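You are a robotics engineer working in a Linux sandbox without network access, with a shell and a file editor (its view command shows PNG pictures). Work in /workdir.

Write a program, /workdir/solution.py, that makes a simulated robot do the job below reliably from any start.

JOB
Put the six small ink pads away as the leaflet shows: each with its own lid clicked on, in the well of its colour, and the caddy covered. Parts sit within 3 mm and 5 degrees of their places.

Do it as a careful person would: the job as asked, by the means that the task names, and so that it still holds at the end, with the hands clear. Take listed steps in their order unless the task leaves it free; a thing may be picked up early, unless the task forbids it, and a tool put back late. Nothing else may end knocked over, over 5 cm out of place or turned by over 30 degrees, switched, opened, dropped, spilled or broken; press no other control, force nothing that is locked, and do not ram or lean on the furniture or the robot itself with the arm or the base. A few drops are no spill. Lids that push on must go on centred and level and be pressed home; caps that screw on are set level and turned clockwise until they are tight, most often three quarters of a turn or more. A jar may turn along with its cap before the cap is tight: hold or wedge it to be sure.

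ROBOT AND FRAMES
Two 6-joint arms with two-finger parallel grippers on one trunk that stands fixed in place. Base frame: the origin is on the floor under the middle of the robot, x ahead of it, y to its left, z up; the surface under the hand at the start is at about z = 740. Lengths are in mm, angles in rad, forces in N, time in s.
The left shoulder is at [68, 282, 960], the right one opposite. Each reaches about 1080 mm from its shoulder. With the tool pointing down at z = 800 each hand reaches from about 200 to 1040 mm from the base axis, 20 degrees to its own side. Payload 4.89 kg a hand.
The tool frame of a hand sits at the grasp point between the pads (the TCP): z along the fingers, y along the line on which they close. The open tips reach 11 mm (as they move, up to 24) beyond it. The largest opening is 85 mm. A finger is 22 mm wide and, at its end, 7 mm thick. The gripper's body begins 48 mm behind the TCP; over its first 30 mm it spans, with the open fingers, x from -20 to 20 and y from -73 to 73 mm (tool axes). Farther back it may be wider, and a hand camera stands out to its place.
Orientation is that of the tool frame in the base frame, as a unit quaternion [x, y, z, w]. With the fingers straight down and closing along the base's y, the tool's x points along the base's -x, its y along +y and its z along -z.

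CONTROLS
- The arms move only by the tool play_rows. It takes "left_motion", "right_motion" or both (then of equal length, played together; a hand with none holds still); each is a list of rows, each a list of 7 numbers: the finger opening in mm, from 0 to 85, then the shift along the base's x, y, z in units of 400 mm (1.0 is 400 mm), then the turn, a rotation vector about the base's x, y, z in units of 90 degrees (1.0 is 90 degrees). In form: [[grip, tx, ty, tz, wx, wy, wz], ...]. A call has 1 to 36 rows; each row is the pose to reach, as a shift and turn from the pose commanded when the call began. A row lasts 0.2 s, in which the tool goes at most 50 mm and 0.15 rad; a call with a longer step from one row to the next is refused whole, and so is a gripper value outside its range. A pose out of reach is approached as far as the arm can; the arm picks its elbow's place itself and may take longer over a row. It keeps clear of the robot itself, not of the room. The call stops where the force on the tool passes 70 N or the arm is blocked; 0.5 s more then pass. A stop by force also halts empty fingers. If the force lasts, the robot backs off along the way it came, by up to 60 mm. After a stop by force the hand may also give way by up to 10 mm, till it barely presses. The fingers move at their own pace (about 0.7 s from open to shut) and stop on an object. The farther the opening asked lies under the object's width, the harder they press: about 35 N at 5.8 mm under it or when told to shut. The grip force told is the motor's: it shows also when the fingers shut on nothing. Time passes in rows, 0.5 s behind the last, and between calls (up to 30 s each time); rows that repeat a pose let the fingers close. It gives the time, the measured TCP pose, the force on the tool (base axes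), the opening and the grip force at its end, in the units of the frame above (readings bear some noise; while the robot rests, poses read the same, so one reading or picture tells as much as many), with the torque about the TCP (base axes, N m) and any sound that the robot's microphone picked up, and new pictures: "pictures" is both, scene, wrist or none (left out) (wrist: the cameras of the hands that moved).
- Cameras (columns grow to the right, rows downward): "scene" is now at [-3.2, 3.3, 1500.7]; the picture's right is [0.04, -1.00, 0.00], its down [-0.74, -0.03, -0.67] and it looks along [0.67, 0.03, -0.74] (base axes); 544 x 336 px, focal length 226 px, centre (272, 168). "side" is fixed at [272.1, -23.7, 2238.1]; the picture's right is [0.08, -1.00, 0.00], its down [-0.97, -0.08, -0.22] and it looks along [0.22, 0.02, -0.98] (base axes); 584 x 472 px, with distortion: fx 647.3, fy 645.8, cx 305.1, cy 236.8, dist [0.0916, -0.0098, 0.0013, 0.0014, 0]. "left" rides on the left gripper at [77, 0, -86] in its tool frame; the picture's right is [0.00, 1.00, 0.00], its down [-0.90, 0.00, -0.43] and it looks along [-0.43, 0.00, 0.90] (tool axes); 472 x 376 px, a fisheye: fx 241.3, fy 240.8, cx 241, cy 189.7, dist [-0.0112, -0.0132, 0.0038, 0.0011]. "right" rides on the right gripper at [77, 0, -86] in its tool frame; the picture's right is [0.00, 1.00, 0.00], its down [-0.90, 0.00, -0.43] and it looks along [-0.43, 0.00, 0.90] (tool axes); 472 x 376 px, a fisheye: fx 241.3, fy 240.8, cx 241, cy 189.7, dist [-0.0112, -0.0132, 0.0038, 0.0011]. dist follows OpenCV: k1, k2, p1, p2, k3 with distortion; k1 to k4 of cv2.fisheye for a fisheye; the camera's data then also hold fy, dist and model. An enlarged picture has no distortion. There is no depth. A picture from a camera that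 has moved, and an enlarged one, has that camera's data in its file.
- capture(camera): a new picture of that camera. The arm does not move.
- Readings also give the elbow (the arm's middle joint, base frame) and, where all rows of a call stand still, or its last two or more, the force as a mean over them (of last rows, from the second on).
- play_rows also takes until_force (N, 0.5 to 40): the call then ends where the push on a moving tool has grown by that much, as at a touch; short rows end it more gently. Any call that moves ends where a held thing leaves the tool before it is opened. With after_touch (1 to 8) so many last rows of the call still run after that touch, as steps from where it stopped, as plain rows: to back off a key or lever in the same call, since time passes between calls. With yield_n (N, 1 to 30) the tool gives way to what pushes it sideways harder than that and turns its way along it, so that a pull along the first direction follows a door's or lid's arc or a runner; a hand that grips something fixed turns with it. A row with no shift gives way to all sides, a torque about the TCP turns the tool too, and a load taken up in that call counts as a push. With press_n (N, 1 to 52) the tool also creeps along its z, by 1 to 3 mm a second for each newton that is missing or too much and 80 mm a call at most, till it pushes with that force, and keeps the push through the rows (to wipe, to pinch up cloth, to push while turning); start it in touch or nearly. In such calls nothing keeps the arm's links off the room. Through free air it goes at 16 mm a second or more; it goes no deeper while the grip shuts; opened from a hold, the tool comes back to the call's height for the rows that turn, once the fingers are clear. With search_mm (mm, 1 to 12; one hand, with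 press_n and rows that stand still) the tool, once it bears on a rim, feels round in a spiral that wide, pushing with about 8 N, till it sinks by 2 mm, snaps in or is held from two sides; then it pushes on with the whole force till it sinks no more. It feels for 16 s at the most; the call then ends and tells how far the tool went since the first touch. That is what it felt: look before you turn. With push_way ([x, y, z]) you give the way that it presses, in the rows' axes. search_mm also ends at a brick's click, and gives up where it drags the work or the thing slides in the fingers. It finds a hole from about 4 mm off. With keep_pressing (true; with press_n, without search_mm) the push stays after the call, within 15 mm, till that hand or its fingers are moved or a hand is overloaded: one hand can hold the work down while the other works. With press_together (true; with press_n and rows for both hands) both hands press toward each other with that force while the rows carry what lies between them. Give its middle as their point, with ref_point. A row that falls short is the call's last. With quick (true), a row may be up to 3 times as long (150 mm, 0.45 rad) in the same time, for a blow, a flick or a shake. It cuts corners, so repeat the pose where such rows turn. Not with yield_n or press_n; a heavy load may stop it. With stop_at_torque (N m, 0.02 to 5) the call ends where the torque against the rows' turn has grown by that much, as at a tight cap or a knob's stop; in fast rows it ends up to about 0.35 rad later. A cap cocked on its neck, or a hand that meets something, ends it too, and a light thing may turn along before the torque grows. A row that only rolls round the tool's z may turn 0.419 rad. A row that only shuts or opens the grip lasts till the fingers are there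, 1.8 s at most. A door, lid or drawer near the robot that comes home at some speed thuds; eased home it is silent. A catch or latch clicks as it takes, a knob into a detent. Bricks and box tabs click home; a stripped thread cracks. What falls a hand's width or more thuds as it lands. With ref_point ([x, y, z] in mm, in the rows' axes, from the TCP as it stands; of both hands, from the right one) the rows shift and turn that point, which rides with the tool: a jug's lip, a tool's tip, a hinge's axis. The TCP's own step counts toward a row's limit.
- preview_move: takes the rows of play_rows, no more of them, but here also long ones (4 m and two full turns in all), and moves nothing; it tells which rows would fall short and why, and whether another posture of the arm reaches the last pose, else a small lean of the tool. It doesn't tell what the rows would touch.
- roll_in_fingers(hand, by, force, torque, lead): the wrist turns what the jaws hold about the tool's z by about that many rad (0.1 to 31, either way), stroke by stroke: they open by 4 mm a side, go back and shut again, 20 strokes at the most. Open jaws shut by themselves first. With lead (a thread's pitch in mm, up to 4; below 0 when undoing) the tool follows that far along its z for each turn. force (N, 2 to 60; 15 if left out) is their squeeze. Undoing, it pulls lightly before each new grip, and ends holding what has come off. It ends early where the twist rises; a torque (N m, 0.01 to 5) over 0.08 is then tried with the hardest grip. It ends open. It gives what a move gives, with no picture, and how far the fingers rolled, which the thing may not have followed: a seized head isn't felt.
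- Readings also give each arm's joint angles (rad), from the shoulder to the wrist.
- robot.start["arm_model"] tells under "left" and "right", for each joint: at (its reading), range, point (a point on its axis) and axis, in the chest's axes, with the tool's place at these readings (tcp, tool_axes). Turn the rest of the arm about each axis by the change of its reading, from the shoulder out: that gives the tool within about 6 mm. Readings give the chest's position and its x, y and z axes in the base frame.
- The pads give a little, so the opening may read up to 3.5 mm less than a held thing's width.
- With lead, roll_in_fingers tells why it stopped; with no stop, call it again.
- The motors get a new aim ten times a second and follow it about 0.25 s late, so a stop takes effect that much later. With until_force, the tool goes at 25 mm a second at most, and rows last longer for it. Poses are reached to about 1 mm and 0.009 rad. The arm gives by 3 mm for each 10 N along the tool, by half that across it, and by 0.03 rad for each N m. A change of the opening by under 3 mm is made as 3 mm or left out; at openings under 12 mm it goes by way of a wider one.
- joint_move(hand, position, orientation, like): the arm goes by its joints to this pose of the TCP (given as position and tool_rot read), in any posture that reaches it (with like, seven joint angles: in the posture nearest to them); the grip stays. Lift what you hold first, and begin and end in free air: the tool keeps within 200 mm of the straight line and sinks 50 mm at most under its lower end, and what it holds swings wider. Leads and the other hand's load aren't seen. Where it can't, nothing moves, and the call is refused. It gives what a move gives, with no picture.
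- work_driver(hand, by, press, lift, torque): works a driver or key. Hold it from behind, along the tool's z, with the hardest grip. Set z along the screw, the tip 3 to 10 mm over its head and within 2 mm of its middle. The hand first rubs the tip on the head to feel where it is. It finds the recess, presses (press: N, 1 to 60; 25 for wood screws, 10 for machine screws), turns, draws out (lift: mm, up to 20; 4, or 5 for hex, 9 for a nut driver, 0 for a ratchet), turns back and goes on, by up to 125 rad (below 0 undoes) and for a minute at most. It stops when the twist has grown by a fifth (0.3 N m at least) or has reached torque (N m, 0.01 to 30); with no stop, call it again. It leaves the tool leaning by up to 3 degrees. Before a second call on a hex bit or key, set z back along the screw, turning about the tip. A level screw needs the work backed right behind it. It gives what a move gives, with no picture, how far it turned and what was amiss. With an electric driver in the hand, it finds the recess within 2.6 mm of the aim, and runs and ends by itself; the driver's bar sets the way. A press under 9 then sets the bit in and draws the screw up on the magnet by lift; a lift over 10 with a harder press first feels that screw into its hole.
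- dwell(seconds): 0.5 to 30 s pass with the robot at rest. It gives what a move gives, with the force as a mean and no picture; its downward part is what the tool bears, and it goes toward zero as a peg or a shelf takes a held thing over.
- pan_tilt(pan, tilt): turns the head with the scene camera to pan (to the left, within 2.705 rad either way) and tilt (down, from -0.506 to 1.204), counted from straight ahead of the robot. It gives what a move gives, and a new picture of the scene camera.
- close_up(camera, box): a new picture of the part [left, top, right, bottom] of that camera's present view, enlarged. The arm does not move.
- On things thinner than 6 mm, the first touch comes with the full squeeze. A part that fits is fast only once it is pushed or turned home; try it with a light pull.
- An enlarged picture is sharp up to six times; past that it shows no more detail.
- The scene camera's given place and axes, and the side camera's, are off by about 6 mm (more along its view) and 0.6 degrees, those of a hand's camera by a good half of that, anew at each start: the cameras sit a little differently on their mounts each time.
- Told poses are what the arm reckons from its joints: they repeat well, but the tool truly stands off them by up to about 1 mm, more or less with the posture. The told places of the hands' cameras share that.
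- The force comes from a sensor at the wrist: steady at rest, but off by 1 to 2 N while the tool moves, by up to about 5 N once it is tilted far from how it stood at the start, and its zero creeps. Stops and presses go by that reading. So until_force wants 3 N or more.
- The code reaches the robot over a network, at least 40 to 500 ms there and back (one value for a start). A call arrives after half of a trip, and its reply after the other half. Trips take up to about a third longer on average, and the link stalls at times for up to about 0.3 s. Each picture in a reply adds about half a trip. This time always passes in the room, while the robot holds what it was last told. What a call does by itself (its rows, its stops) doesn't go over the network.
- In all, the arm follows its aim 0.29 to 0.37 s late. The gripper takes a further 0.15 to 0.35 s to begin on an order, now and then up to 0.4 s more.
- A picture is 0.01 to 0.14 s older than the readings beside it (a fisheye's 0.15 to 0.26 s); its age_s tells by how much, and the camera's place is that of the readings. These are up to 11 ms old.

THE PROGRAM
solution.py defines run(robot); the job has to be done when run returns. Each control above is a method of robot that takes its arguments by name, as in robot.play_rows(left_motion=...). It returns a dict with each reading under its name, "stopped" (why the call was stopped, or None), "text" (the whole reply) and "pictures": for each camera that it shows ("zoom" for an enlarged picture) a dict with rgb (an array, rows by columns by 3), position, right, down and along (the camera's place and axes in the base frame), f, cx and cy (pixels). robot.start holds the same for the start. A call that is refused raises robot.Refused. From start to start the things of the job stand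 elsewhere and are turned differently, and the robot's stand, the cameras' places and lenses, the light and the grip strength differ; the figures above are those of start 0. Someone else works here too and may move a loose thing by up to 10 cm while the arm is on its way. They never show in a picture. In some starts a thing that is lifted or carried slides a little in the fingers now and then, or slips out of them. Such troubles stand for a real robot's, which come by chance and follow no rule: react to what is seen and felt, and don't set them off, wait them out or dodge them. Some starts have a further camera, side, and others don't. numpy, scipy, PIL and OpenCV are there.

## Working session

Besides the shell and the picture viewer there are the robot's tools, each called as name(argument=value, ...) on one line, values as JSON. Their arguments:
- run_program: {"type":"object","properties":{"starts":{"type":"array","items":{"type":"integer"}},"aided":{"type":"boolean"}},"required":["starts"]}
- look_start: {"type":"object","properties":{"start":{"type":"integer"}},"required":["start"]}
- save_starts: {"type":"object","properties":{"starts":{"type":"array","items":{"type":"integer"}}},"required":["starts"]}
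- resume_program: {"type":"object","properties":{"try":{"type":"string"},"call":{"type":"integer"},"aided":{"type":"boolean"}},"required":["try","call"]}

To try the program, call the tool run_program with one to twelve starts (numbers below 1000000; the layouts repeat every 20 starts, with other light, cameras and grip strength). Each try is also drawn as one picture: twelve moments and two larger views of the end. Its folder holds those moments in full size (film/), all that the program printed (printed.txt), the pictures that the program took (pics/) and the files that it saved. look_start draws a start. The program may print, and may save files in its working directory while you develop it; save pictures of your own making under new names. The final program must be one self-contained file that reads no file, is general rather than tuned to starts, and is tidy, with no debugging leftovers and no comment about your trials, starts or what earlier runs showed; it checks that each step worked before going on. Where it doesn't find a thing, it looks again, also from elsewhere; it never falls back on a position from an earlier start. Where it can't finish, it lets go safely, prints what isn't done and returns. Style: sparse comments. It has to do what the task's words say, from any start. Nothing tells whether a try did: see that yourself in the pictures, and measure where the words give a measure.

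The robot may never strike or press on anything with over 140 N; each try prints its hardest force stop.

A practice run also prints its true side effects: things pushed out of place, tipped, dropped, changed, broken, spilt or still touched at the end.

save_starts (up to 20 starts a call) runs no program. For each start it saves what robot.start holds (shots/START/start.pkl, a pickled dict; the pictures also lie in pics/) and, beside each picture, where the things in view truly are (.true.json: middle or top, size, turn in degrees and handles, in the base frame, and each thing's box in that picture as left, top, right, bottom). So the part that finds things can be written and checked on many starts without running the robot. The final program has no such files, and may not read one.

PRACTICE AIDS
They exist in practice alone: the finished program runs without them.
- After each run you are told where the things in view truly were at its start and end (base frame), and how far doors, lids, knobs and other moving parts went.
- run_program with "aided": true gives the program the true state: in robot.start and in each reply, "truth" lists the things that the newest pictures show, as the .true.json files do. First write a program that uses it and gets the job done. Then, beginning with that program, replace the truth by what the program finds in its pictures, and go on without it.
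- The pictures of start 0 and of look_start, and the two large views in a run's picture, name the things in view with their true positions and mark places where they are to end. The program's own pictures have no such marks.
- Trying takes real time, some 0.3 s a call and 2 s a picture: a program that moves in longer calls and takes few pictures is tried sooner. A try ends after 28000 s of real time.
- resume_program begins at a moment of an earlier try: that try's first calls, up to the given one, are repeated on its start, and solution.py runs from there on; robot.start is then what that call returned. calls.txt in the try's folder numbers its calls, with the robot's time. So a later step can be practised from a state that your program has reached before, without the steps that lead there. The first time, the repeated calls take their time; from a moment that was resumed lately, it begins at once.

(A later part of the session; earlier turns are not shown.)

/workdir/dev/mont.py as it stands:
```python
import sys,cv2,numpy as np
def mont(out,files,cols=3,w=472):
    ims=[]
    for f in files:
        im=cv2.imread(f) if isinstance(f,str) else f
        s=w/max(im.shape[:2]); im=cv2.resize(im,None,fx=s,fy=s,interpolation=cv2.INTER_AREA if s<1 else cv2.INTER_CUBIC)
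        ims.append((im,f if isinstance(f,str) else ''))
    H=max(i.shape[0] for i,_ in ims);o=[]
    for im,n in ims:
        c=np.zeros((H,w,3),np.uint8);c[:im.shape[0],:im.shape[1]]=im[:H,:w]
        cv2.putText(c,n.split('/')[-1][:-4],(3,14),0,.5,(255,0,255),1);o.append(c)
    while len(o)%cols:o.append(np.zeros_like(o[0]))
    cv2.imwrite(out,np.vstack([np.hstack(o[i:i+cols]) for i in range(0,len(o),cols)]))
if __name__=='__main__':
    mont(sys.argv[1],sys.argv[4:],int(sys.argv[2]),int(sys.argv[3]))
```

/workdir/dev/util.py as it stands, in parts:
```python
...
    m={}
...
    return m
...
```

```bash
                room = min([other.gap(points) for other in others] + [8])
                fit_score = (4 * room + 20 * min(room - 1, 0) + 20 * min(points[:, 2].min() - ground - 1.5, 0)
                             + opening / 2 - abs(yaw) / 15 - thing.tilt * abs(rot.apply([0, 1, 0])[2]) * 2)
                if thing.kind == "cover":
                    fit_score -= abs(self.cover_yaws(thing, yaw)[0]) / 15 + abs(wrap(yaw - thing.yaw, 180)) / 15
                for arm in self.arms:
                    spare = min(arm.spare_reach(pos, rot), arm.spare_reach(hover, rot))
                    if spare < 6:
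                        continue
                    score = fit_score + min(spare, 30) / 3
                    if lean == LEAN:
                        to_seat = self.reaches_seat(arm, thing, yaw)
                        score += 20 + (20 + min(to_seat, 30) / 3 if to_seat > 10 else 0)
                    if arm is self.active:
                        score += 2 + 2 * (abs(yaw - arm.yaw) < 5)
                    if score > best:
                        best, choice = score, Grasp(arm, pos, rot, opening, hover)
        if choice is None:
            raise Trouble("it lies out of reach")
        return choice

    def measure(self, arm, thing):
        """A close look at a loose thing; None if it isn't there."""
        if thing.kind == "cover":
            view = arm.look()
            cover, share = fit(view, thing, (10, 5, 2, 1))
            return settle(view, cover, UP, 1) if share > 0.5 and has_knob(view, cover) else None
        view = arm.look(thing.bounds(10))
        seen = spot(view, thing, 25)
        if seen is None or (seen.foot[2] < self.floor - 8 and self.over_well(seen)):
            return None
        print(f"   saw {seen} at {seen.foot.round(1)} tilt {seen.tilt:.1f} hue {hue_of(view, seen):.0f}")
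        return settle(view, seen, UP, 3) if name_of(hue_of(view, seen)) == thing.colour else None

    def approach(self, kind, colour):
        """Brings a hand over the thing and returns its grasp, planned from a fresh look."""
        key, fresh = (kind, colour), False
        for _ in range(10):
            if key not in self.things:
                self.search(*key)
            grasp = self.plan_grasp(self.things[key])
            arm = grasp.arm
            if (fresh and arm is self.active and np.linalg.norm(grasp.hover - arm.aim) < 15
                    and degrees_between(grasp.rot, arm.aim_rot) < 12):
                return grasp
            self.use(arm).travel(grasp.hover, grasp.rot, self.safe, grip=grasp.opening)
            seen = self.measure(arm, self.things[key])
            fresh = seen is not None
            if fresh:
                self.things[key] = seen
            else:
                self.search(*key)
        raise Trouble("it can't be measured")

    def pick(self, thing, grasp):
        """Takes the thing and lifts it; tells whether it is in the fingers."""
        arm, width = grasp.arm, WIDTH[thing.kind]
        arm.move((grasp.pos + 35 * thing.axis, grasp.rot), grip=grasp.opening)
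        arm.feel_to(grasp.pos)
        if np.linalg.norm(arm.pos - grasp.pos) > 3:
            print(f"   snag at {(arm.pos - grasp.pos).round(1)}")
            self.snags += [Thing("lid", "", grasp.pos + grasp.rot.apply([0, side * (grasp.opening / 2 + 20), TIP + 4]))
                           for side in (-1, 1)]
        else:
            arm.move(grip=width - 10)
            print(f"   shut {arm.opening}")
            if abs(arm.opening - width) < 4:
                arm.take(thing)
                arm.move((grasp.hover, grasp.rot), step=20.0)
                return True
            arm.move(grip=grasp.opening)
        arm.move((grasp.hover, grasp.rot))
        return False

    # ------------------------------------------------------------ putting

    def plan_release(self, arm, foot):
        """The hand's yaw with most room and reach for standing the held pad or lid at foot; None if there is none."""
        others = self.others(replace(arm.held, foot=foot))
        best, choice = -np.inf, None
        for yaw in range(-60, 61, 5):
            pos, rot = arm.pose_for(foot, yaw)
            points = pos + rot.apply(hand_points(2 * RADIUS + 7))
            room = min([other.gap(points) for other in others] + [4])
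            spare = min(arm.spare_reach(pos, rot), arm.spare_reach(pos + HOVER * UP, rot))
            score = 4 * room + min(spare, 30) / 5 - abs(yaw) / 20
            if spare > 6 and score > best:
                best, choice = score, yaw
        return choice

    def free_spot(self, arm):
        """A clear place near the caddy's front that both hands reach."""
        load = arm.load()
        others = [thing for key, thing in self.things.items() if key != (load.kind, load.colour)] + [self.caddy]
        wanted = self.caddy.foot - [150, 0, BOTTOM]

        def cost(foot):
            room = min(thing.gap(foot[None]) for thing in others) - RADIUS
            pos, rot = grasp_pose(replace(load, foot=foot, rot=LEVEL), 0, LEAN)
            spare = min(a.spare_reach(pos + HOVER * UP, rot) for a in self.arms)
            return 20 * max(35 - room, 0) + 20 * max(20 - spare, 0) + apart(foot, wanted) + abs(foot[0] - wanted[0])

        return min((wanted + [dx, dy, 0] for dx in range(-240, 31, 15) for dy in range(-240, 241, 15)), key=cost)

    def set_down(self, arm, foot=None, yaw=0.0):
        """Stands the held thing on a free place, to be taken anew."""
        foot = self.free_spot(arm) if foot is None else foot
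        pos, rot = arm.pose_for(foot, yaw)
        arm.travel(pos + HOVER * UP, rot, self.safe)
        arm.feel_to(pos - 12 * UP)
        load = arm.load()
        print(f"   set down {load} at {load.foot.round(1)}")
        self.things[load.kind, load.colour] = load
        arm.let_go()
        arm.shift(HOVER * UP)

    def sight_seat(self, arm):
        """One look at the held pad or lid and at what it goes into; gives the latter's foot."""
        load = arm.load()
        target = Thing("well" if load.kind == "pad" else "pad", load.colour, self.seat("pad", load.colour))
        view = arm.look(np.vstack([load.bounds(0), target.bounds(5)]))
        seen = spot(view, load, 20)
        if seen is not None:
            print(f"   in hand {(seen.foot - load.foot).round(2)} tilt {seen.tilt:.1f}", end="")
            seen = settle(view, seen, load.axis, 2)
            print(f" -> {(seen.foot - load.foot).round(2)}")
            arm.take(seen)
        found = spot(view, target, 25, height=0.4)
        if found is None or name_of(hue_of(view, found)) != load.colour:
            return None
        print(f"   target off {(found.foot - target.foot).round(2)}")
        self.set_caddy(replace(self.caddy, foot=self.caddy.foot + (found.foot - target.foot) * [1, 1, 0]))
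        return found.foot

    def insert(self, arm):
        """Lowers the held pad into its well, or the lid onto its pad; tells whether it got there."""
        kind, colour = arm.held.kind, arm.held.colour
        for _ in range(4):
            yaw = self.plan_release(arm, self.seat(kind, colour))
            if yaw is None:
                return False
            pos, rot = arm.pose_for(self.seat(kind, colour), yaw)
            arm.travel(pos + HOVER * UP, rot, self.safe)
            foot = self.sight_seat(arm)
            if foot is None:
                self.find_caddy(arm)
                continue
            pos, rot = arm.pose_for(foot + (SHOULDER if kind == "lid" else 0) * UP, yaw)
            if degrees_between(rot, arm.aim_rot) > 3:
                continue
            arm.move((pos + 30 * UP, rot), (pos + 14 * UP, rot), step=15.0)
            arm.feel_to(pos - 4 * UP)
            print(f"   touch {(arm.pos - pos).round(1)} yaw {yaw}")
            if arm.pos[2] - pos[2] < (3.5 if kind == "pad" else 2.3):
                return True
            arm.shift(HOVER * UP)
        return False

    def press(self, arm, limit):
        """Pushes down in small steps until the lid snaps, the force is reached or the hand sinks."""
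        start = arm.aim
        for _ in range(12):
            if arm.snapped or arm.force[2] > limit or arm.pos[2] < start[2] - 4:
                break
            arm.shift(-3 * UP)
        print(f"   pressed {arm.force} sank {arm.pos[2] - start[2]:.1f} snapped {arm.snapped}")
        arm.move((np.array([*start[:2], arm.pos[2]]), arm.aim_rot))

    def press_from_above(self, arm, lid):
        rot = hand_rot(arm.yaw, LEAN)
        pos = lid.top - rot.apply([11, 0, 23.8])
        arm.move((pos + 30 * UP, rot), grip=0)
        arm.move(rest=4)
        arm.feel_to(pos - 4 * UP)
        self.press(arm, 46)
        arm.shift(HOVER * UP)

    def put_part(self, kind, colour):
        key = (kind, colour)
        grasp = self.approach(*key)
        arm, thing = grasp.arm, self.things[key]
        arm.snapped = False
        if not self.is_seated(thing):
            if not self.pick(thing, grasp):
                return False
            lean = np.degrees(np.arccos(-arm.held.axis[2]))
            if abs(lean - LEAN) > 5 or not self.insert(arm):
                self.set_down(arm)
                return False
            if kind == "lid":
                self.press(arm, 24)
            self.things[key] = replace(arm.load(), foot=self.seat(*key))
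            arm.let_go()
            arm.shift(HOVER * UP, rest=2)
            thing = self.measure(arm, self.things[key])
        if kind == "lid" and thing and self.is_seated(thing) and not arm.snapped:
            self.press_from_above(arm, thing)
            thing = self.measure(arm, thing)
        if thing:
            self.things[key] = thing
        return bool(thing) and self.is_seated(thing)

    def put_cover(self):
        key = ("cover", "")
        if key not in self.things:
            self.search(*key)
        self.find_caddy(self.plan_grasp(self.things[key]).arm)
        grasp = self.approach(*key)
        arm, cover = grasp.arm, self.things[key]
        taken_at = arm.yaw
        print(f"   cover at {cover.foot.round(1)} yaw {cover.yaw:.1f} tilt {cover.tilt:.1f}; caddy {self.caddy.foot.round(1)} yaw {self.caddy.yaw:.1f}")
        if not self.pick(cover, grasp):
            return False
        arm.move(rest=2)
        seen, share = fit(arm.look(), arm.load(), (5, 3, 1.5, 1))
        print(f"   in hand {(seen.foot - arm.load().foot).round(2)} yaw {seen.yaw - arm.load().yaw:.2f} tilt {seen.tilt:.1f} share {share:.2f}")
        if share > 0.4:
            arm.take(seen)
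        yaw = self.cover_yaws(arm.load(), arm.yaw)[0]
        pos, rot = arm.pose_for(self.seat(*key), yaw)
        arm.travel(pos + 30 * UP, rot, self.safe + 10)
        arm.picture()
        arm.feel_to(pos - 4 * UP)
        print(f"   touch {(arm.pos - pos).round(1)} yaw {yaw:.1f}")
        if arm.pos[2] - pos[2] > 1.8:
            arm.shift(30 * UP)
            self.set_down(arm, cover.foot, taken_at)
            return False
        self.things[key] = arm.load()
        arm.let_go()
        arm.shift(HOVER * UP)
        self.go_look(arm, self.caddy.foot + [-35, 0, 170], hand_rot(0, 5))
        cover = self.measure(arm, self.things[key])
        if cover:
            print(f"   cover off {(cover.foot - self.seat(*key)).round(1)} tilt {cover.tilt:.1f}")
            self.things[key] = cover
        return bool(cover) and self.is_seated(cover)

    def put(self, kind, colour):
        key = (kind, colour)
        self.snags = []
        for _ in range(10):
            try:
                print(f"{colour} {kind}")
                if self.put_cover() if kind == "cover" else self.put_part(*key):
                    self.done.add(key)
                    return
            except Dropped:
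                print(f"the {colour} {kind} slipped out of the fingers")
                arm = self.active
                self.things[key] = replace(self.things[key], foot=np.array([*arm.pos[:2], self.floor]), rot=LEVEL)
                arm.shift(max(self.safe - arm.aim[2], 0) * UP)
                self.search(*key)
        raise Trouble("it wouldn't go in")

    def work(self):
        self.get_ready()
        for key, thing in sorted(self.things.items()):
            print("map", thing, thing.foot.round(), round(thing.tilt))
        for kind in ("pad", "lid"):
            for colour in HUES:
                self.put(kind, colour)
        self.put("cover", "")

    def withdraw(self):
        for arm in self.arms:
            if arm.held:
                self.set_down(arm)
            self.park(arm)


def run(robot):
    job = Job(robot)
    try:
        job.work()
    except (Trouble, robot.Refused) as trouble:
        print("Not finished:", trouble)
    job.withdraw()
EOF
cp dev/main.py solution.py
cat > dev/util.py <<'EOF'
import sys,json,glob,pickle,re,os
sys.path.insert(0,'/workdir/dev')
from main import *
from mont import mont
np.set_printoptions(precision=2,suppress=True,linewidth=200)
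def loadpic(f):
    f=f.replace('.png','');d=json.load(open(f+'.json'))
    d={k:(np.array(v) if isinstance(v,list) else v) for k,v in d.items()}
    d['rgb']=cv2.imread(f+'.png')[:,:,::-1].copy();return d
def mounts(run):
    m={}
    for l in open(run+'/printed.txt'):
        r=re.match(r'(left|right) mount (\[.*?\])',l)
        if r:m[r[1]]=np.array(eval(r[2]))/[1,1,1,1e3,1e3,1e3]
    return m
def draw(v,things,empty=(),s=2):
    im=cv2.resize(v.rgb[:,:,::-1],None,fx=s,fy=s)
    for t in things:
        if t is None: continue
        for P,m in outline(t,v,empty):
            for u in v.project(t.at(P)): cv2.circle(im,(int((u[0]+.5)*s),int((u[1]+.5)*s)),1,(255,0,255),-1)
        u=v.project(t.top);cv2.putText(im,f'{t.colour[:1]}{t.kind[0]}{t.foot[2]:.0f}',(int(u[0]*s)+12,int(u[1]*s)-12),0,.6,(0,0,0),2)
    return im
EOF
cat > /tmp/t.py <<'EOF'
import sys;sys.path.insert(0,'dev')
from util import *
import time
L=lambda n,d='004':pickle.load(open(f'runs/{d}_start0/{n}.pkl','rb'))
ml,mr=np.load('/tmp/mounts.npy')/[1,1,1,1e3,1e3,1e3]
t=time.time()
for ks in ((5,1,2,4),(24,20,21,23)):
    pics=[L(f'z{k:02d}') for k in ks]
    r=match_caddy(sight(View(pics[-1],np.zeros(6))),754);print(r.foot,r.yaw,time.time()-t)
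    m,c,s=calibrate(pics,r);print(m*[1,1,1,1e3,1e3,1e3],c.foot,c.yaw,c.tilt,s,time.time()-t)
ims=[]
for i,h in ((0,'right'),(4,'left'),(10,'right'),(10,'left'),(11,'right'),(2,'right')):
    v=View(pickle.load(open(f'shots/{i}/start.pkl','rb'))['pictures'][h],np.zeros(6));t=time.time();S=sight(v);t1=time.time()-t;c=find_cover(v,[748]);print(len(S),t1,time.time()-t,c and (c.foot,c.yaw))
    ims.append(draw(v,S+[c]))
mont('/tmp/m.png',ims,3,620)
for n,g in (('pada',Thing('pad','orange',np.array([797.,121,748]))),('lida',Thing('lid','orange',np.array([466.,142,740]))),('padc',Thing('well','orange',np.array([853.,-50,754]))),('padc',Thing('pad','orange',np.array([853.,-50,804]))),('padd',Thing('pad','orange',np.array([853.,-50,754]))),('lidc',Thing('lid','orange',np.array([853.,-50,819]))),('lidd',Thing('lid','orange',np.array([853.,-50,769])))):
    v=View(L(n,'005'),ml);t=time.time();s=spot(v,g,25,.4 if g.kind=='well' else 8);print(n,s and (s.foot,round(s.tilt,1),settle(v,s,UP,3).foot),time.time()-t)
EOF
python3 /tmp/t.py
```

```text
[822.61 -49.06 754.  ] 0.5732336841738357 0.15284252166748047
[-0.13 -1.63 -6.75  1.62 -2.11 -0.28] [819.83 -50.18 753.02] -0.09423403104567929 0.11328513145052146 0.899671052631579 0.42144775390625
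[816.25 -55.44 754.  ] 0.4973669318496853 0.5516784191131592
[ 5.49 -0.05  4.03 -0.31  0.99  2.72] [819.67 -49.95 754.05] -0.23560581815991147 0.10300475551020338 0.8976897689768977 0.8397676944732666
13 0.3027770519256592 0.5843715667724609 None
15 0.24866318702697754 0.5276944637298584 (array([618.25,  28.22, 755.97]), np.float64(86.18264925837336))
5 0.15941572189331055 0.4341096878051758 (array([553.94,  86.09, 761.42]), np.float64(-3.4289615612510564))
10 0.18201208114624023 0.46118855476379395 None
12 0.2610485553741455 0.4843888282775879 (array([ 782.68, -179.58,  745.96]), np.float64(-0.47229058573189914))
16 0.27776074409484863 0.5420684814453125 (array([ 774.34, -280.47,  752.49]), np.float64(-0.6952369402299633))
pada (array([795.4 , 120.89, 748.78]), np.float64(1.2), array([796.45, 121.06, 747.82])) 0.09954118728637695
lida (array([465.47, 141.83, 740.27]), np.float64(0.4), array([465.71, 141.86, 740.01])) 0.08127331733703613
padc (array([851.74, -49.86, 755.72]), np.float64(0.0), array([850.89, -49.88, 756.98])) 0.12150883674621582
padc (array([852.37, -49.29, 803.02]), np.float64(0.9), array([852.46, -49.64, 802.94])) 0.11664390563964844
padd (array([852.77, -50.98, 754.12]), np.float64(2.0), array([851.56, -50.84, 754.66])) 0.10281968116760254
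lidc (array([853.2 , -49.54, 818.53]), np.float64(0.6), array([852.78, -49.47, 818.79])) 0.10166335105895996
lidd (array([853.98, -50.45, 769.03]), np.float64(0.1), array([853.91, -50.46, 769.09])) 0.08987712860107422
```

View /tmp/m.png

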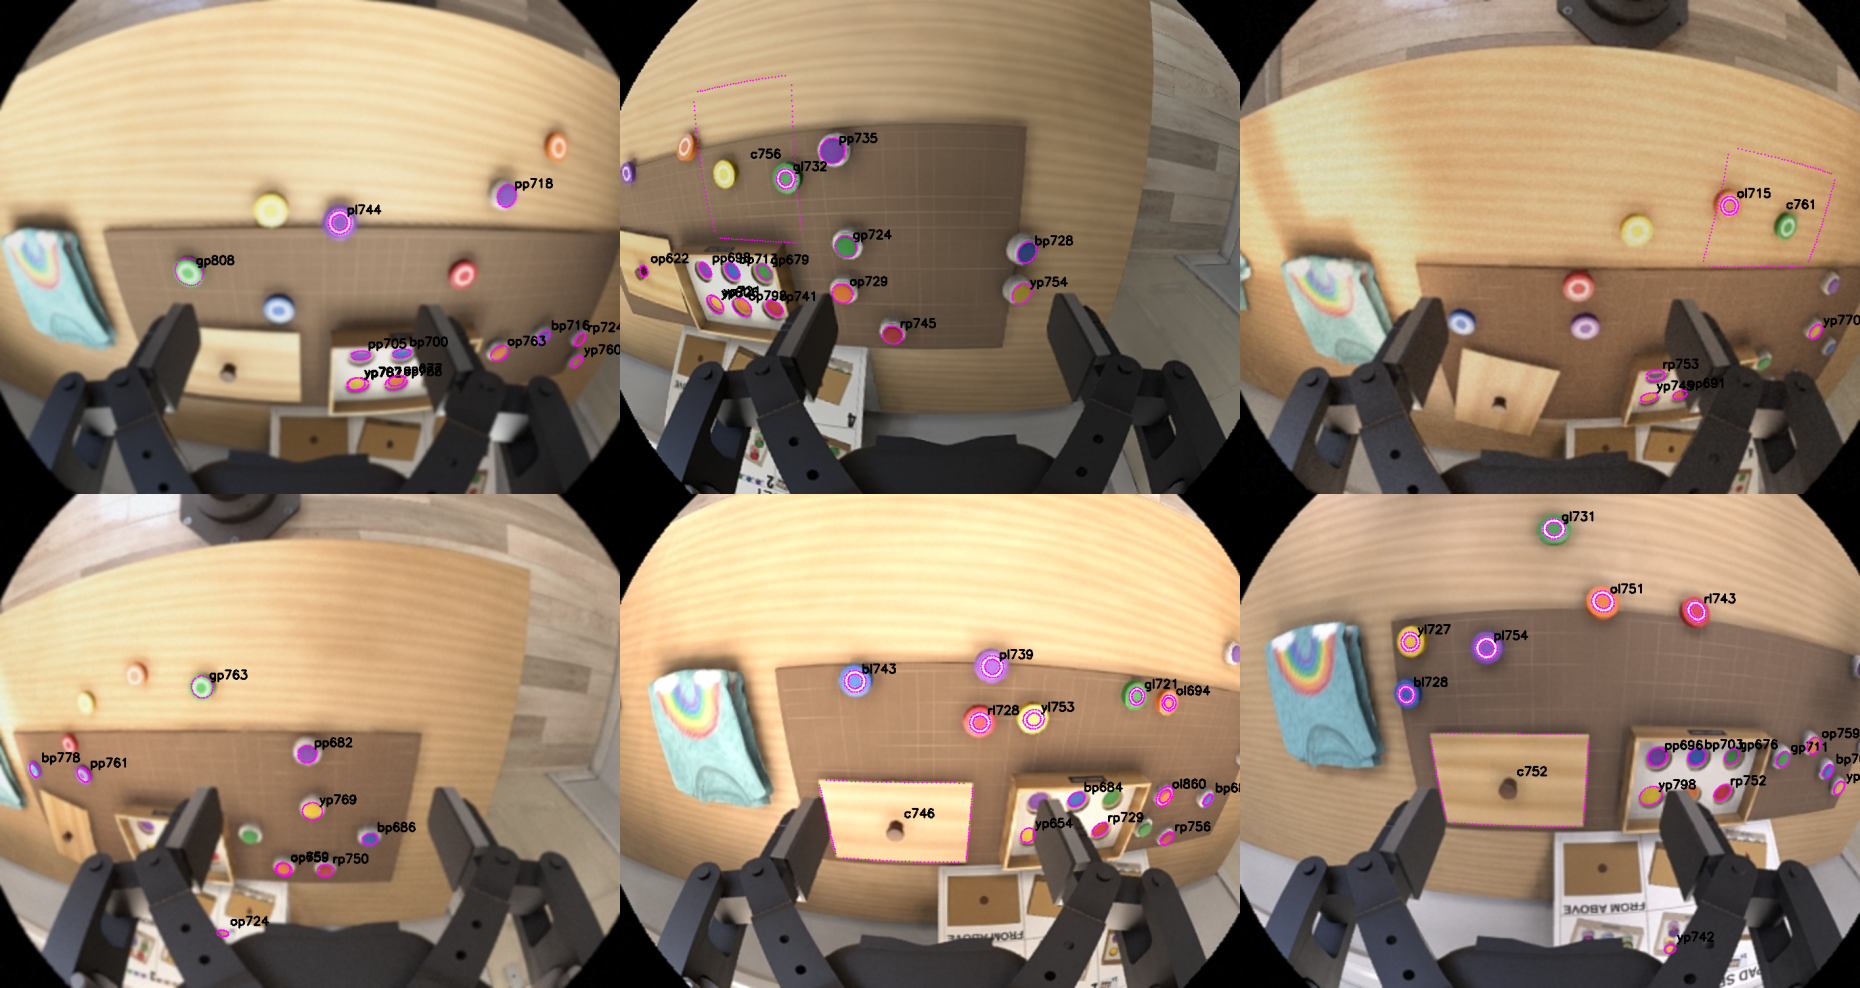

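```bash
cd /workdir; ls dev runs
```

```text
dev:
geo.py
geo2.py
lib0.py
lib1.py
main.py
mont.py
util.py
v1.py

runs:
002_start0
003_start0
004_start0
005_start0
006_start0
007_start0
```

```bash
cd /workdir && sed -n 1,420p dev/main.py
```

```text
"""Puts six ink pads in the wells of their colours, clicks their lids on and covers the caddy.

All things are found with the hand cameras, which are first calibrated on the caddy.
Lengths are in mm. A thing's own frame has its origin under its middle and z up;
the caddy's has its origin on the wells' floor and x from the label to the back.
"""
from dataclasses import dataclass, replace
from itertools import combinations, product

import cv2
import numpy as np
from scipy.ndimage import gaussian_filter1d, map_coordinates
from scipy.optimize import least_squares, linear_sum_assignment
from scipy.spatial.transform import Rotation

# In the leaflet's order.
HUES = {"purple": 272, "blue": 220, "green": 125, "yellow": 50, "orange": 24, "red": 355}
WELLS = {"purple": (-33, -64), "blue": (-33, 0), "green": (-33, 64),
         "yellow": (33, -64), "orange": (33, 0), "red": (33, 64)}

TABLE = 740.0
RADIUS = 20.0
FELT_RADIUS, FELT_BOTTOM, SHOULDER = 15.1, 19.3, 15.0
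RING_RADII = (8.9, 13.5)
DISC_RADIUS, WELL_RADIUS, DECK = 15.5, 20.5, 6.7
HALF_BOX, WALL, BOTTOM = np.array([78.9, 109.8]), 6.0, 6.0
LIP, KNOB_TOP, KNOB_RADIUS = 6.0, 32.0, 12.7
HEIGHT = {"pad": 22.4, "lid": 12.0, "well": 0.0, "caddy": 34.8, "cover": 10.0}

TIP = 22.4
TIP_ABOVE_FOOT = {"pad": 8.3, "lid": 1.8, "cover": 13.0}
WIDTH = {"pad": 2 * RADIUS, "lid": 2 * RADIUS, "cover": 2 * KNOB_RADIUS}
LEAN = 15.0  # degrees; the far wells are out of reach of an upright hand
HOVER = 55.0

UP = np.array([0.0, 0.0, 1.0])
LEVEL = Rotation.identity()


class Trouble(Exception):
    """A step can't be finished."""


class Dropped(Exception):
    """The held thing has left the fingers."""


# ---------------------------------------------------------------- geometry

def unit(v):
    return v / np.linalg.norm(v, axis=-1, keepdims=True)


def wrap(angle, period=360.0):
    return (angle + period / 2) % period - period / 2


def apart(a, b):
    """Distance seen from above."""
    return float(np.linalg.norm(a[:2] - b[:2]))


def about_z(degrees):
    return Rotation.from_euler("z", degrees, degrees=True)


def tilt_to(axis):
    return Rotation.align_vectors([axis], [UP])[0]


def degrees_between(a, b):
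    return np.degrees((a * b.inv()).magnitude())


def hand_rot(yaw, lean):
    """Fingers down and leaning away from the hand's camera; at yaw 0 that is on the robot's side."""
    return Rotation.from_euler("ZY", [yaw, 180 - lean], degrees=True)


def arc(radius, z, start=0.0, end=360.0, middle=(0, 0)):
    a = np.radians(np.linspace(start, end, int(abs(end - start) / 9), endpoint=False))
    return np.column_stack([middle[0] + radius * np.cos(a), middle[1] + radius * np.sin(a), np.full_like(a, z)])


def box_sides(half, z):
    corners = [np.array([i * half[0], j * half[1], z]) for i, j in ((1, -1), (1, 1), (-1, 1), (-1, -1))]
    return [np.linspace(a, b, 36)[2:-2] for a, b in zip(corners, corners[1:] + corners[:1])]


@dataclass(frozen=True, eq=False)
class Thing:
    kind: str
    colour: str
    foot: np.ndarray
    rot: Rotation = LEVEL

    def __str__(self):
        return f"{self.colour} {self.kind}".strip()

    def at(self, local):
        return self.foot + self.rot.apply(local)

    @property
    def axis(self):
        return self.rot.apply(UP)

    @property
    def top(self):
        return self.foot + self.axis * HEIGHT[self.kind]

    @property
    def tilt(self):
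        return np.degrees(np.arccos(min(self.axis[2], 1.0)))

    @property
    def yaw(self):
        x, y, _ = self.rot.apply([1, 0, 0])
        return np.degrees(np.arctan2(y, x))

    @property
    def is_round(self):
        return self.kind not in ("caddy", "cover")

    def moved(self, change):
        """Shifted, and turned about the middle of its top."""
        rot = Rotation.from_rotvec(change[3:]) * self.rot
        return replace(self, foot=self.top + change[:3] - rot.apply(UP) * HEIGHT[self.kind], rot=rot)

    def with_axis(self, axis):
        turn = Rotation.align_vectors([axis], [self.axis])[0]
        return self.moved(np.r_[0, 0, 0, turn.as_rotvec()])

    def bounds(self, margin):
        half = (np.full(2, RADIUS) if self.is_round else HALF_BOX) + margin
        return self.at([(i * half[0], j * half[1], z) for i, j, z in product((-1, 1), (-1, 1), (0, HEIGHT[self.kind]))])

    def gap(self, points):
        """How far the nearest point stays beside or above it."""
        p = self.rot.inv().apply(points - self.foot)
        if self.is_round:
            aside = np.hypot(p[:, 0], p[:, 1]) - RADIUS
        else:
            aside = (np.abs(p[:, :2]) - HALF_BOX).max(1)
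        if self.kind == "caddy":
            aside = np.maximum(aside, -aside - WALL)
        return np.maximum(aside, p[:, 2] - HEIGHT[self.kind]).min()


# ---------------------------------------------------------------- seeing

class View:
    """A picture with its camera; mount corrects the told place (mm) and axes (rad) in the camera's frame."""

    def __init__(self, picture, mount):
        self.rgb = picture["rgb"]
        self.focal = np.array([picture["f"], picture.get("fy", picture["f"])])
        self.middle = np.array([picture["cx"], picture["cy"]])
        self.dist = picture["dist"] if picture.get("model") == "fisheye" else None
        told = np.column_stack([picture[k] for k in ("right", "down", "along")])
        self.eye = picture["position"] + told @ mount[:3]
        self.axes = told @ Rotation.from_rotvec(mount[3:]).as_matrix()

    def bend(self, angle):
        return angle * (1 + sum(k * angle ** (2 * i + 2) for i, k in enumerate(self.dist)))

    def project(self, points):
        c = (points - self.eye) @ self.axes
        if self.dist is None:
            return self.middle + self.focal * c[..., :2] / np.maximum(c[..., 2:], 1.0)
        off = np.linalg.norm(c[..., :2], axis=-1, keepdims=True) + 1e-9
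        return self.middle + self.focal * c[..., :2] / off * self.bend(np.minimum(np.arctan2(off, c[..., 2:]), 1.4))

    def rays(self, pixels):
        xy = (pixels - self.middle) / self.focal
        off = np.linalg.norm(xy, axis=-1, keepdims=True) + 1e-9
        angle = np.arctan(off)
        if self.dist is not None:
            angle = off = np.minimum(off, 1.4)
            for _ in range(6):
                angle = angle + off - self.bend(angle)
        return np.concatenate([unit(xy + 1e-12) * np.sin(angle), np.cos(angle)], -1) @ self.axes.T

    def shows(self, pixels):
        inside = ((pixels > 2) & (pixels < np.array(self.rgb.shape[1::-1]) - 3)).all(-1)
        if self.dist is not None:
            inside &= np.linalg.norm((pixels - self.middle) / self.focal, axis=-1) < 1.0
        return inside

    def sample(self, pixels):
        at = [pixels[..., 1], pixels[..., 0]]
        return np.stack([map_coordinates(self.rgb[..., k], at, np.float32, 1, "nearest") for k in range(3)], -1)

    def colours(self, points):
        return self.sample(self.project(points))


def hue_saturation(rgb):
    rgb = np.asarray(rgb, np.float32)
    hsv = cv2.cvtColor(rgb.reshape(-1, 1, 3), cv2.COLOR_RGB2HSV).reshape(rgb.shape)
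    return hsv[..., 0], hsv[..., 1] * hsv[..., 2] / (hsv[..., 2] + 12)


def vividness(hue, saturation, wanted):
    return saturation * np.clip(1.6 - np.abs(wrap(hue - wanted)) / 18, 0, 1)


def whiteness(rgb):
    return rgb.min(-1)


def brightness(rgb):
    return rgb.mean(-1)


def name_of(hue):
    return min(HUES, key=lambda name: abs(wrap(hue - HUES[name])))


def hue_of(view, thing):
    radius = 5.0 if thing.kind == "lid" else 10.0
    return float(hue_saturation(np.median(view.colours(thing.at(arc(radius, HEIGHT[thing.kind]))), 0))[0])


def outline(thing, view, empty=()):
    """Edges in the thing's frame, each with a measure that is higher on its left, seen from above."""
    def vivid(colour):
        return lambda rgb: 255 * vividness(*hue_saturation(rgb), HUES[colour])

    def well(colour, middle):
        return [(arc(DISC_RADIUS, 0, middle=middle), vivid(colour)),
                (arc(WELL_RADIUS, DECK, 360, 0, middle), whiteness)]

    top = HEIGHT[thing.kind]
    if thing.kind == "lid":
        return [(arc(RING_RADII[0], top, 360, 0), whiteness), (arc(RING_RADII[1], top), whiteness)]
    if thing.kind == "pad":
        x, y, _ = thing.rot.inv().apply(view.eye - thing.foot)
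        near = np.degrees(np.arctan2(y, x))
        return [(arc(FELT_RADIUS, top, near + 90, near + 279), vivid(thing.colour)),
                (arc(FELT_RADIUS, FELT_BOTTOM, near - 81, near + 90), vivid(thing.colour))]
    if thing.kind == "well":
        return well(thing.colour, (0, 0))
    edges = [(side, brightness) for side in box_sides(HALF_BOX, top)]
    return edges + [edge for colour in empty for edge in well(colour, WELLS[colour])]


def trace(view, thing, reach, empty=()):
    """Seeks the outline within reach (mm): its points in view, where each was found, and the way across."""
    pixels_per_mm = view.focal[0] / np.linalg.norm(thing.top - view.eye)
    span = max(reach * pixels_per_mm, 1.5) + 2
    steps = np.arange(-span, span, 0.25)
    found = []
    for local, measure in outline(thing, view, empty):
        pixels = view.project(thing.at(local))
        along = np.gradient(pixels, axis=0) + 1e-9
        across = unit(np.column_stack([-along[:, 1], along[:, 0]]))
        profile = measure(view.sample(pixels[:, None] + across[:, None] * steps[:, None]))
        fall = -4 * gaussian_filter1d(profile, 4, axis=1, order=1)[:, 7:-7]
        peak = fall.argmax(1)
        clear = (fall.max(1) > 1.2) & (peak > 0) & (peak < fall.shape[1] - 1)
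        shown = view.shows(pixels)
        edge = pixels + across * steps[7 + peak, None]
        found.append((local[shown], edge[shown], across[shown], clear[shown]))
    return [np.concatenate(column) for column in zip(*found)]


def misses(view, thing, traced):
    local, edge, across, clear = traced
    return np.where(clear, ((view.project(thing.at(local)) - edge) * across).sum(1), 5.0) if len(local) else clear * 1.0


def fit(view, guess, reaches, height=8.0, tilt=0.2, empty=()):
    """Moves the guess onto its outline; height and tilt say how sure it is. Also gives the share that matched."""
    slack = np.array([20, 20, height, tilt, tilt, 1e-3 if guess.is_round else 0.2])
    change, share = np.zeros(6), 0.0
    for reach in reaches:
        traced = trace(view, guess.moved(change), reach, empty)
        if traced[3].sum() < 20:
            return guess, 0.0
        scale = max(0.5, 0.1 * reach * view.focal[0] / np.linalg.norm(guess.top - view.eye))

        def residuals(x):
            miss = misses(view, guess.moved(x), traced) / scale
            return np.r_[np.sign(miss) * np.sqrt(np.log1p(miss ** 2)), x / slack]

        change = least_squares(residuals, change, x_scale=slack, max_nfev=12).x
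        share = np.mean(np.abs(misses(view, guess.moved(change), traced)) < 1.0)
    return guess.moved(change), share


def ellipse_points(ellipse, scale=1.0):
    (u, v), (a, b), angle = ellipse
    t = np.linspace(0, 2 * np.pi, 24, endpoint=False)
    z = complex(u, v) + scale / 2 * (a * np.cos(t) + 1j * b * np.sin(t)) * np.exp(1j * np.radians(angle))
    return np.column_stack([z.real, z.imag])


def find_ellipses(view):
    """Outlines of round patches in one of the six colours, one for each patch."""
    hue, saturation = hue_saturation(cv2.GaussianBlur(view.rgb.astype(np.float32), (0, 0), 0.7))
    found = []
    for wanted in HUES.values():
        strength = vividness(hue, saturation, wanted)
        for level in np.arange(0.07, 0.85, 0.06):
            contours, tree = cv2.findContours((strength > level).astype(np.uint8), cv2.RETR_CCOMP, cv2.CHAIN_APPROX_NONE)
            for contour, links in zip(contours, tree[0] if contours else []):
                if links[3] >= 0 or len(contour) < 16:
                    continue
                (u, v), (a, b), angle = cv2.fitEllipse(contour)
                if not 4 < a <= b < 3.5 * a or cv2.contourArea(contour) < 0.7 * a * b:
                    continue
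                z = (contour[:, 0] @ [1, 1j] - complex(u, v)) * np.exp(-1j * np.radians(angle))
                if np.std(np.hypot(2 * z.real / a, 2 * z.imag / b)) < 0.025 + 0.7 / a:
                    ellipse = ((u, v), (a + 1, b + 1), angle)
                    inner, outer = (vividness(*hue_saturation(view.sample(ellipse_points(ellipse, s))), wanted)
                                    for s in (0.8, 1.2))
                    found.append((np.mean(inner - outer), ellipse))
    kept = []
    for contrast, ellipse in sorted(found, reverse=True):
        if contrast > 0.04 and not any(np.hypot(*np.subtract(ellipse[0], other[0])) < 0.2 * other[1][1]
                                       and 0.75 < ellipse[1][1] / other[1][1] < 1.33 for other in kept):
            kept.append(ellipse)
    return kept


def guess_from(view, ellipse):
    """The pad or lid whose felt or middle dot this would be."""
    middle, between, beyond = (view.sample(ellipse_points(ellipse, s)) for s in (0.6, 1.26, 1.85))
    hue, saturation = hue_saturation(np.median(middle, 0))
    if np.mean(vividness(*hue_saturation(middle), hue) > 0.6 * saturation) < 0.8:
        return []
    rays = view.rays(ellipse_points(ellipse))
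    ray = unit(rays.mean(0))
    _, spread, ways = np.linalg.svd(rays / (rays @ ray)[:, None] - ray)
    long, short = spread[:2] * np.sqrt(2 / len(rays))
    axes = [-ray * short / long + sign * ways[1] * np.sqrt(1 - (short / long) ** 2) for sign in (1, -1)]
    axis = unit(max(axes, key=lambda a: a[2]))
    ringed = np.mean(whiteness(between) > np.maximum(whiteness(beyond), whiteness(middle)) + 2) > 0.5
    guesses = []
    for kind, radius in [("lid", RING_RADII[0])] * int(ringed) + [("pad", FELT_RADIUS + 0.2)]:
        top = view.eye + ray * radius / long
        guesses.append(Thing(kind, name_of(hue), top - axis * HEIGHT[kind], tilt_to(axis)))
    return guesses


def sight(view, ceiling=TABLE + 70):
    """All pads and lids in a picture; an empty well looks like a low pad."""
    seen = []
    for ellipse in find_ellipses(view):
        for guess in guess_from(view, ellipse):
            leeway = 0.12 * np.linalg.norm(guess.top - view.eye)
            if TABLE + 10 - leeway < guess.top[2] < ceiling + leeway and guess.tilt < 50:
                thing, share = fit(view, guess, (2.0, 1.0))
                if share > 0.7:
                    seen.append(thing)
                    break
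    lids = [thing for thing in seen if thing.kind == "lid"]
    return [thing for thing in seen if thing.kind == "lid" or not any(
        np.linalg.norm(unit(thing.top - view.eye) - unit(lid.top - view.eye)) * np.linalg.norm(lid.top - view.eye) < 12
        for lid in lids)]


def spot(view, guess, within, height=8.0):
    """Measures a pad, lid or well that is expected near the guess."""
    starts = [guess]
    for ellipse in find_ellipses(view):
        for other in guess_from(view, ellipse):
            if (other.kind == "lid") == (guess.kind == "lid") and np.linalg.norm(other.top - guess.top) < within + 12:
                if height < 2:
                    ray = other.top - view.eye
                    top = view.eye + ray * (guess.top[2] - view.eye[2]) / ray[2]
                    starts.append(replace(guess, foot=guess.foot + top - guess.top))
                else:
                    starts.append(replace(guess, foot=other.foot, rot=other.rot))
    tilt = 0.2 if height >= 2 else 1e-3
    thing, share = max((fit(view, start, (3.0, 1.5, 0.8, 0.5), height, tilt) for start in starts), key=lambda f: f[1])
    if share < 0.6 or np.linalg.norm(thing.top - guess.top) > within:
        return None
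    return thing


def settle(view, thing, axis, degrees):
    """Fits again with the expected axis where the measured one is too near to tell from it."""
    if thing.axis @ axis < np.cos(np.radians(degrees)):
        return thing
    return fit(view, thing.with_axis(axis), (0.8, 0.5), tilt=1e-4)[0]


def match_caddy(things, floor):
    """The caddy, from the pattern of its wells or of what sits in them."""
    best, caddy = 3, None
    for a, b in combinations(things, 2):
        seen, known = complex(*(b.top - a.top)[:2]), complex(*WELLS[b.colour]) - complex(*WELLS[a.colour])
        if abs(known) < 80 or abs(abs(seen) / abs(known) - 1) > 0.12:
            continue
        turn = seen / known
        middle = complex(*a.top[:2]) - turn * complex(*WELLS[a.colour])
        offs = {}
        for thing in things:
            off = abs(middle + turn * complex(*WELLS[thing.colour]) - complex(*thing.top[:2]))
            offs[thing.colour] = min(off, offs.get(thing.colour, np.inf))
        score = sum(1 - off / 40 for off in offs.values() if off < 10)
        if score > best:
            best = score
            caddy = Thing("caddy", "", np.array([middle.real, middle.imag, floor]), about_z(np.degrees(np.angle(turn))))
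    return caddy


def has_knob(view, cover):
    knob = brightness(view.colours(cover.at(arc(5, KNOB_TOP - 12))))
    plate = brightness(view.colours(cover.at(arc(45, HEIGHT["cover"]))))
    return np.median(knob) < 0.8 * np.median(plate)


def find_cover(view, feet):
    """The cover, as a light plate round a dark knob, with its foot at about one of these heights."""
    cell, knob = 3.0, feet[0] + KNOB_TOP - 12
    offsets = np.arange(-330, 331, cell)
    grid = np.stack([*np.meshgrid(view.eye[0] + offsets, view.eye[1] + offsets), np.full((len(offsets),) * 2, knob)], -1)
    pixels = view.project(grid)
```

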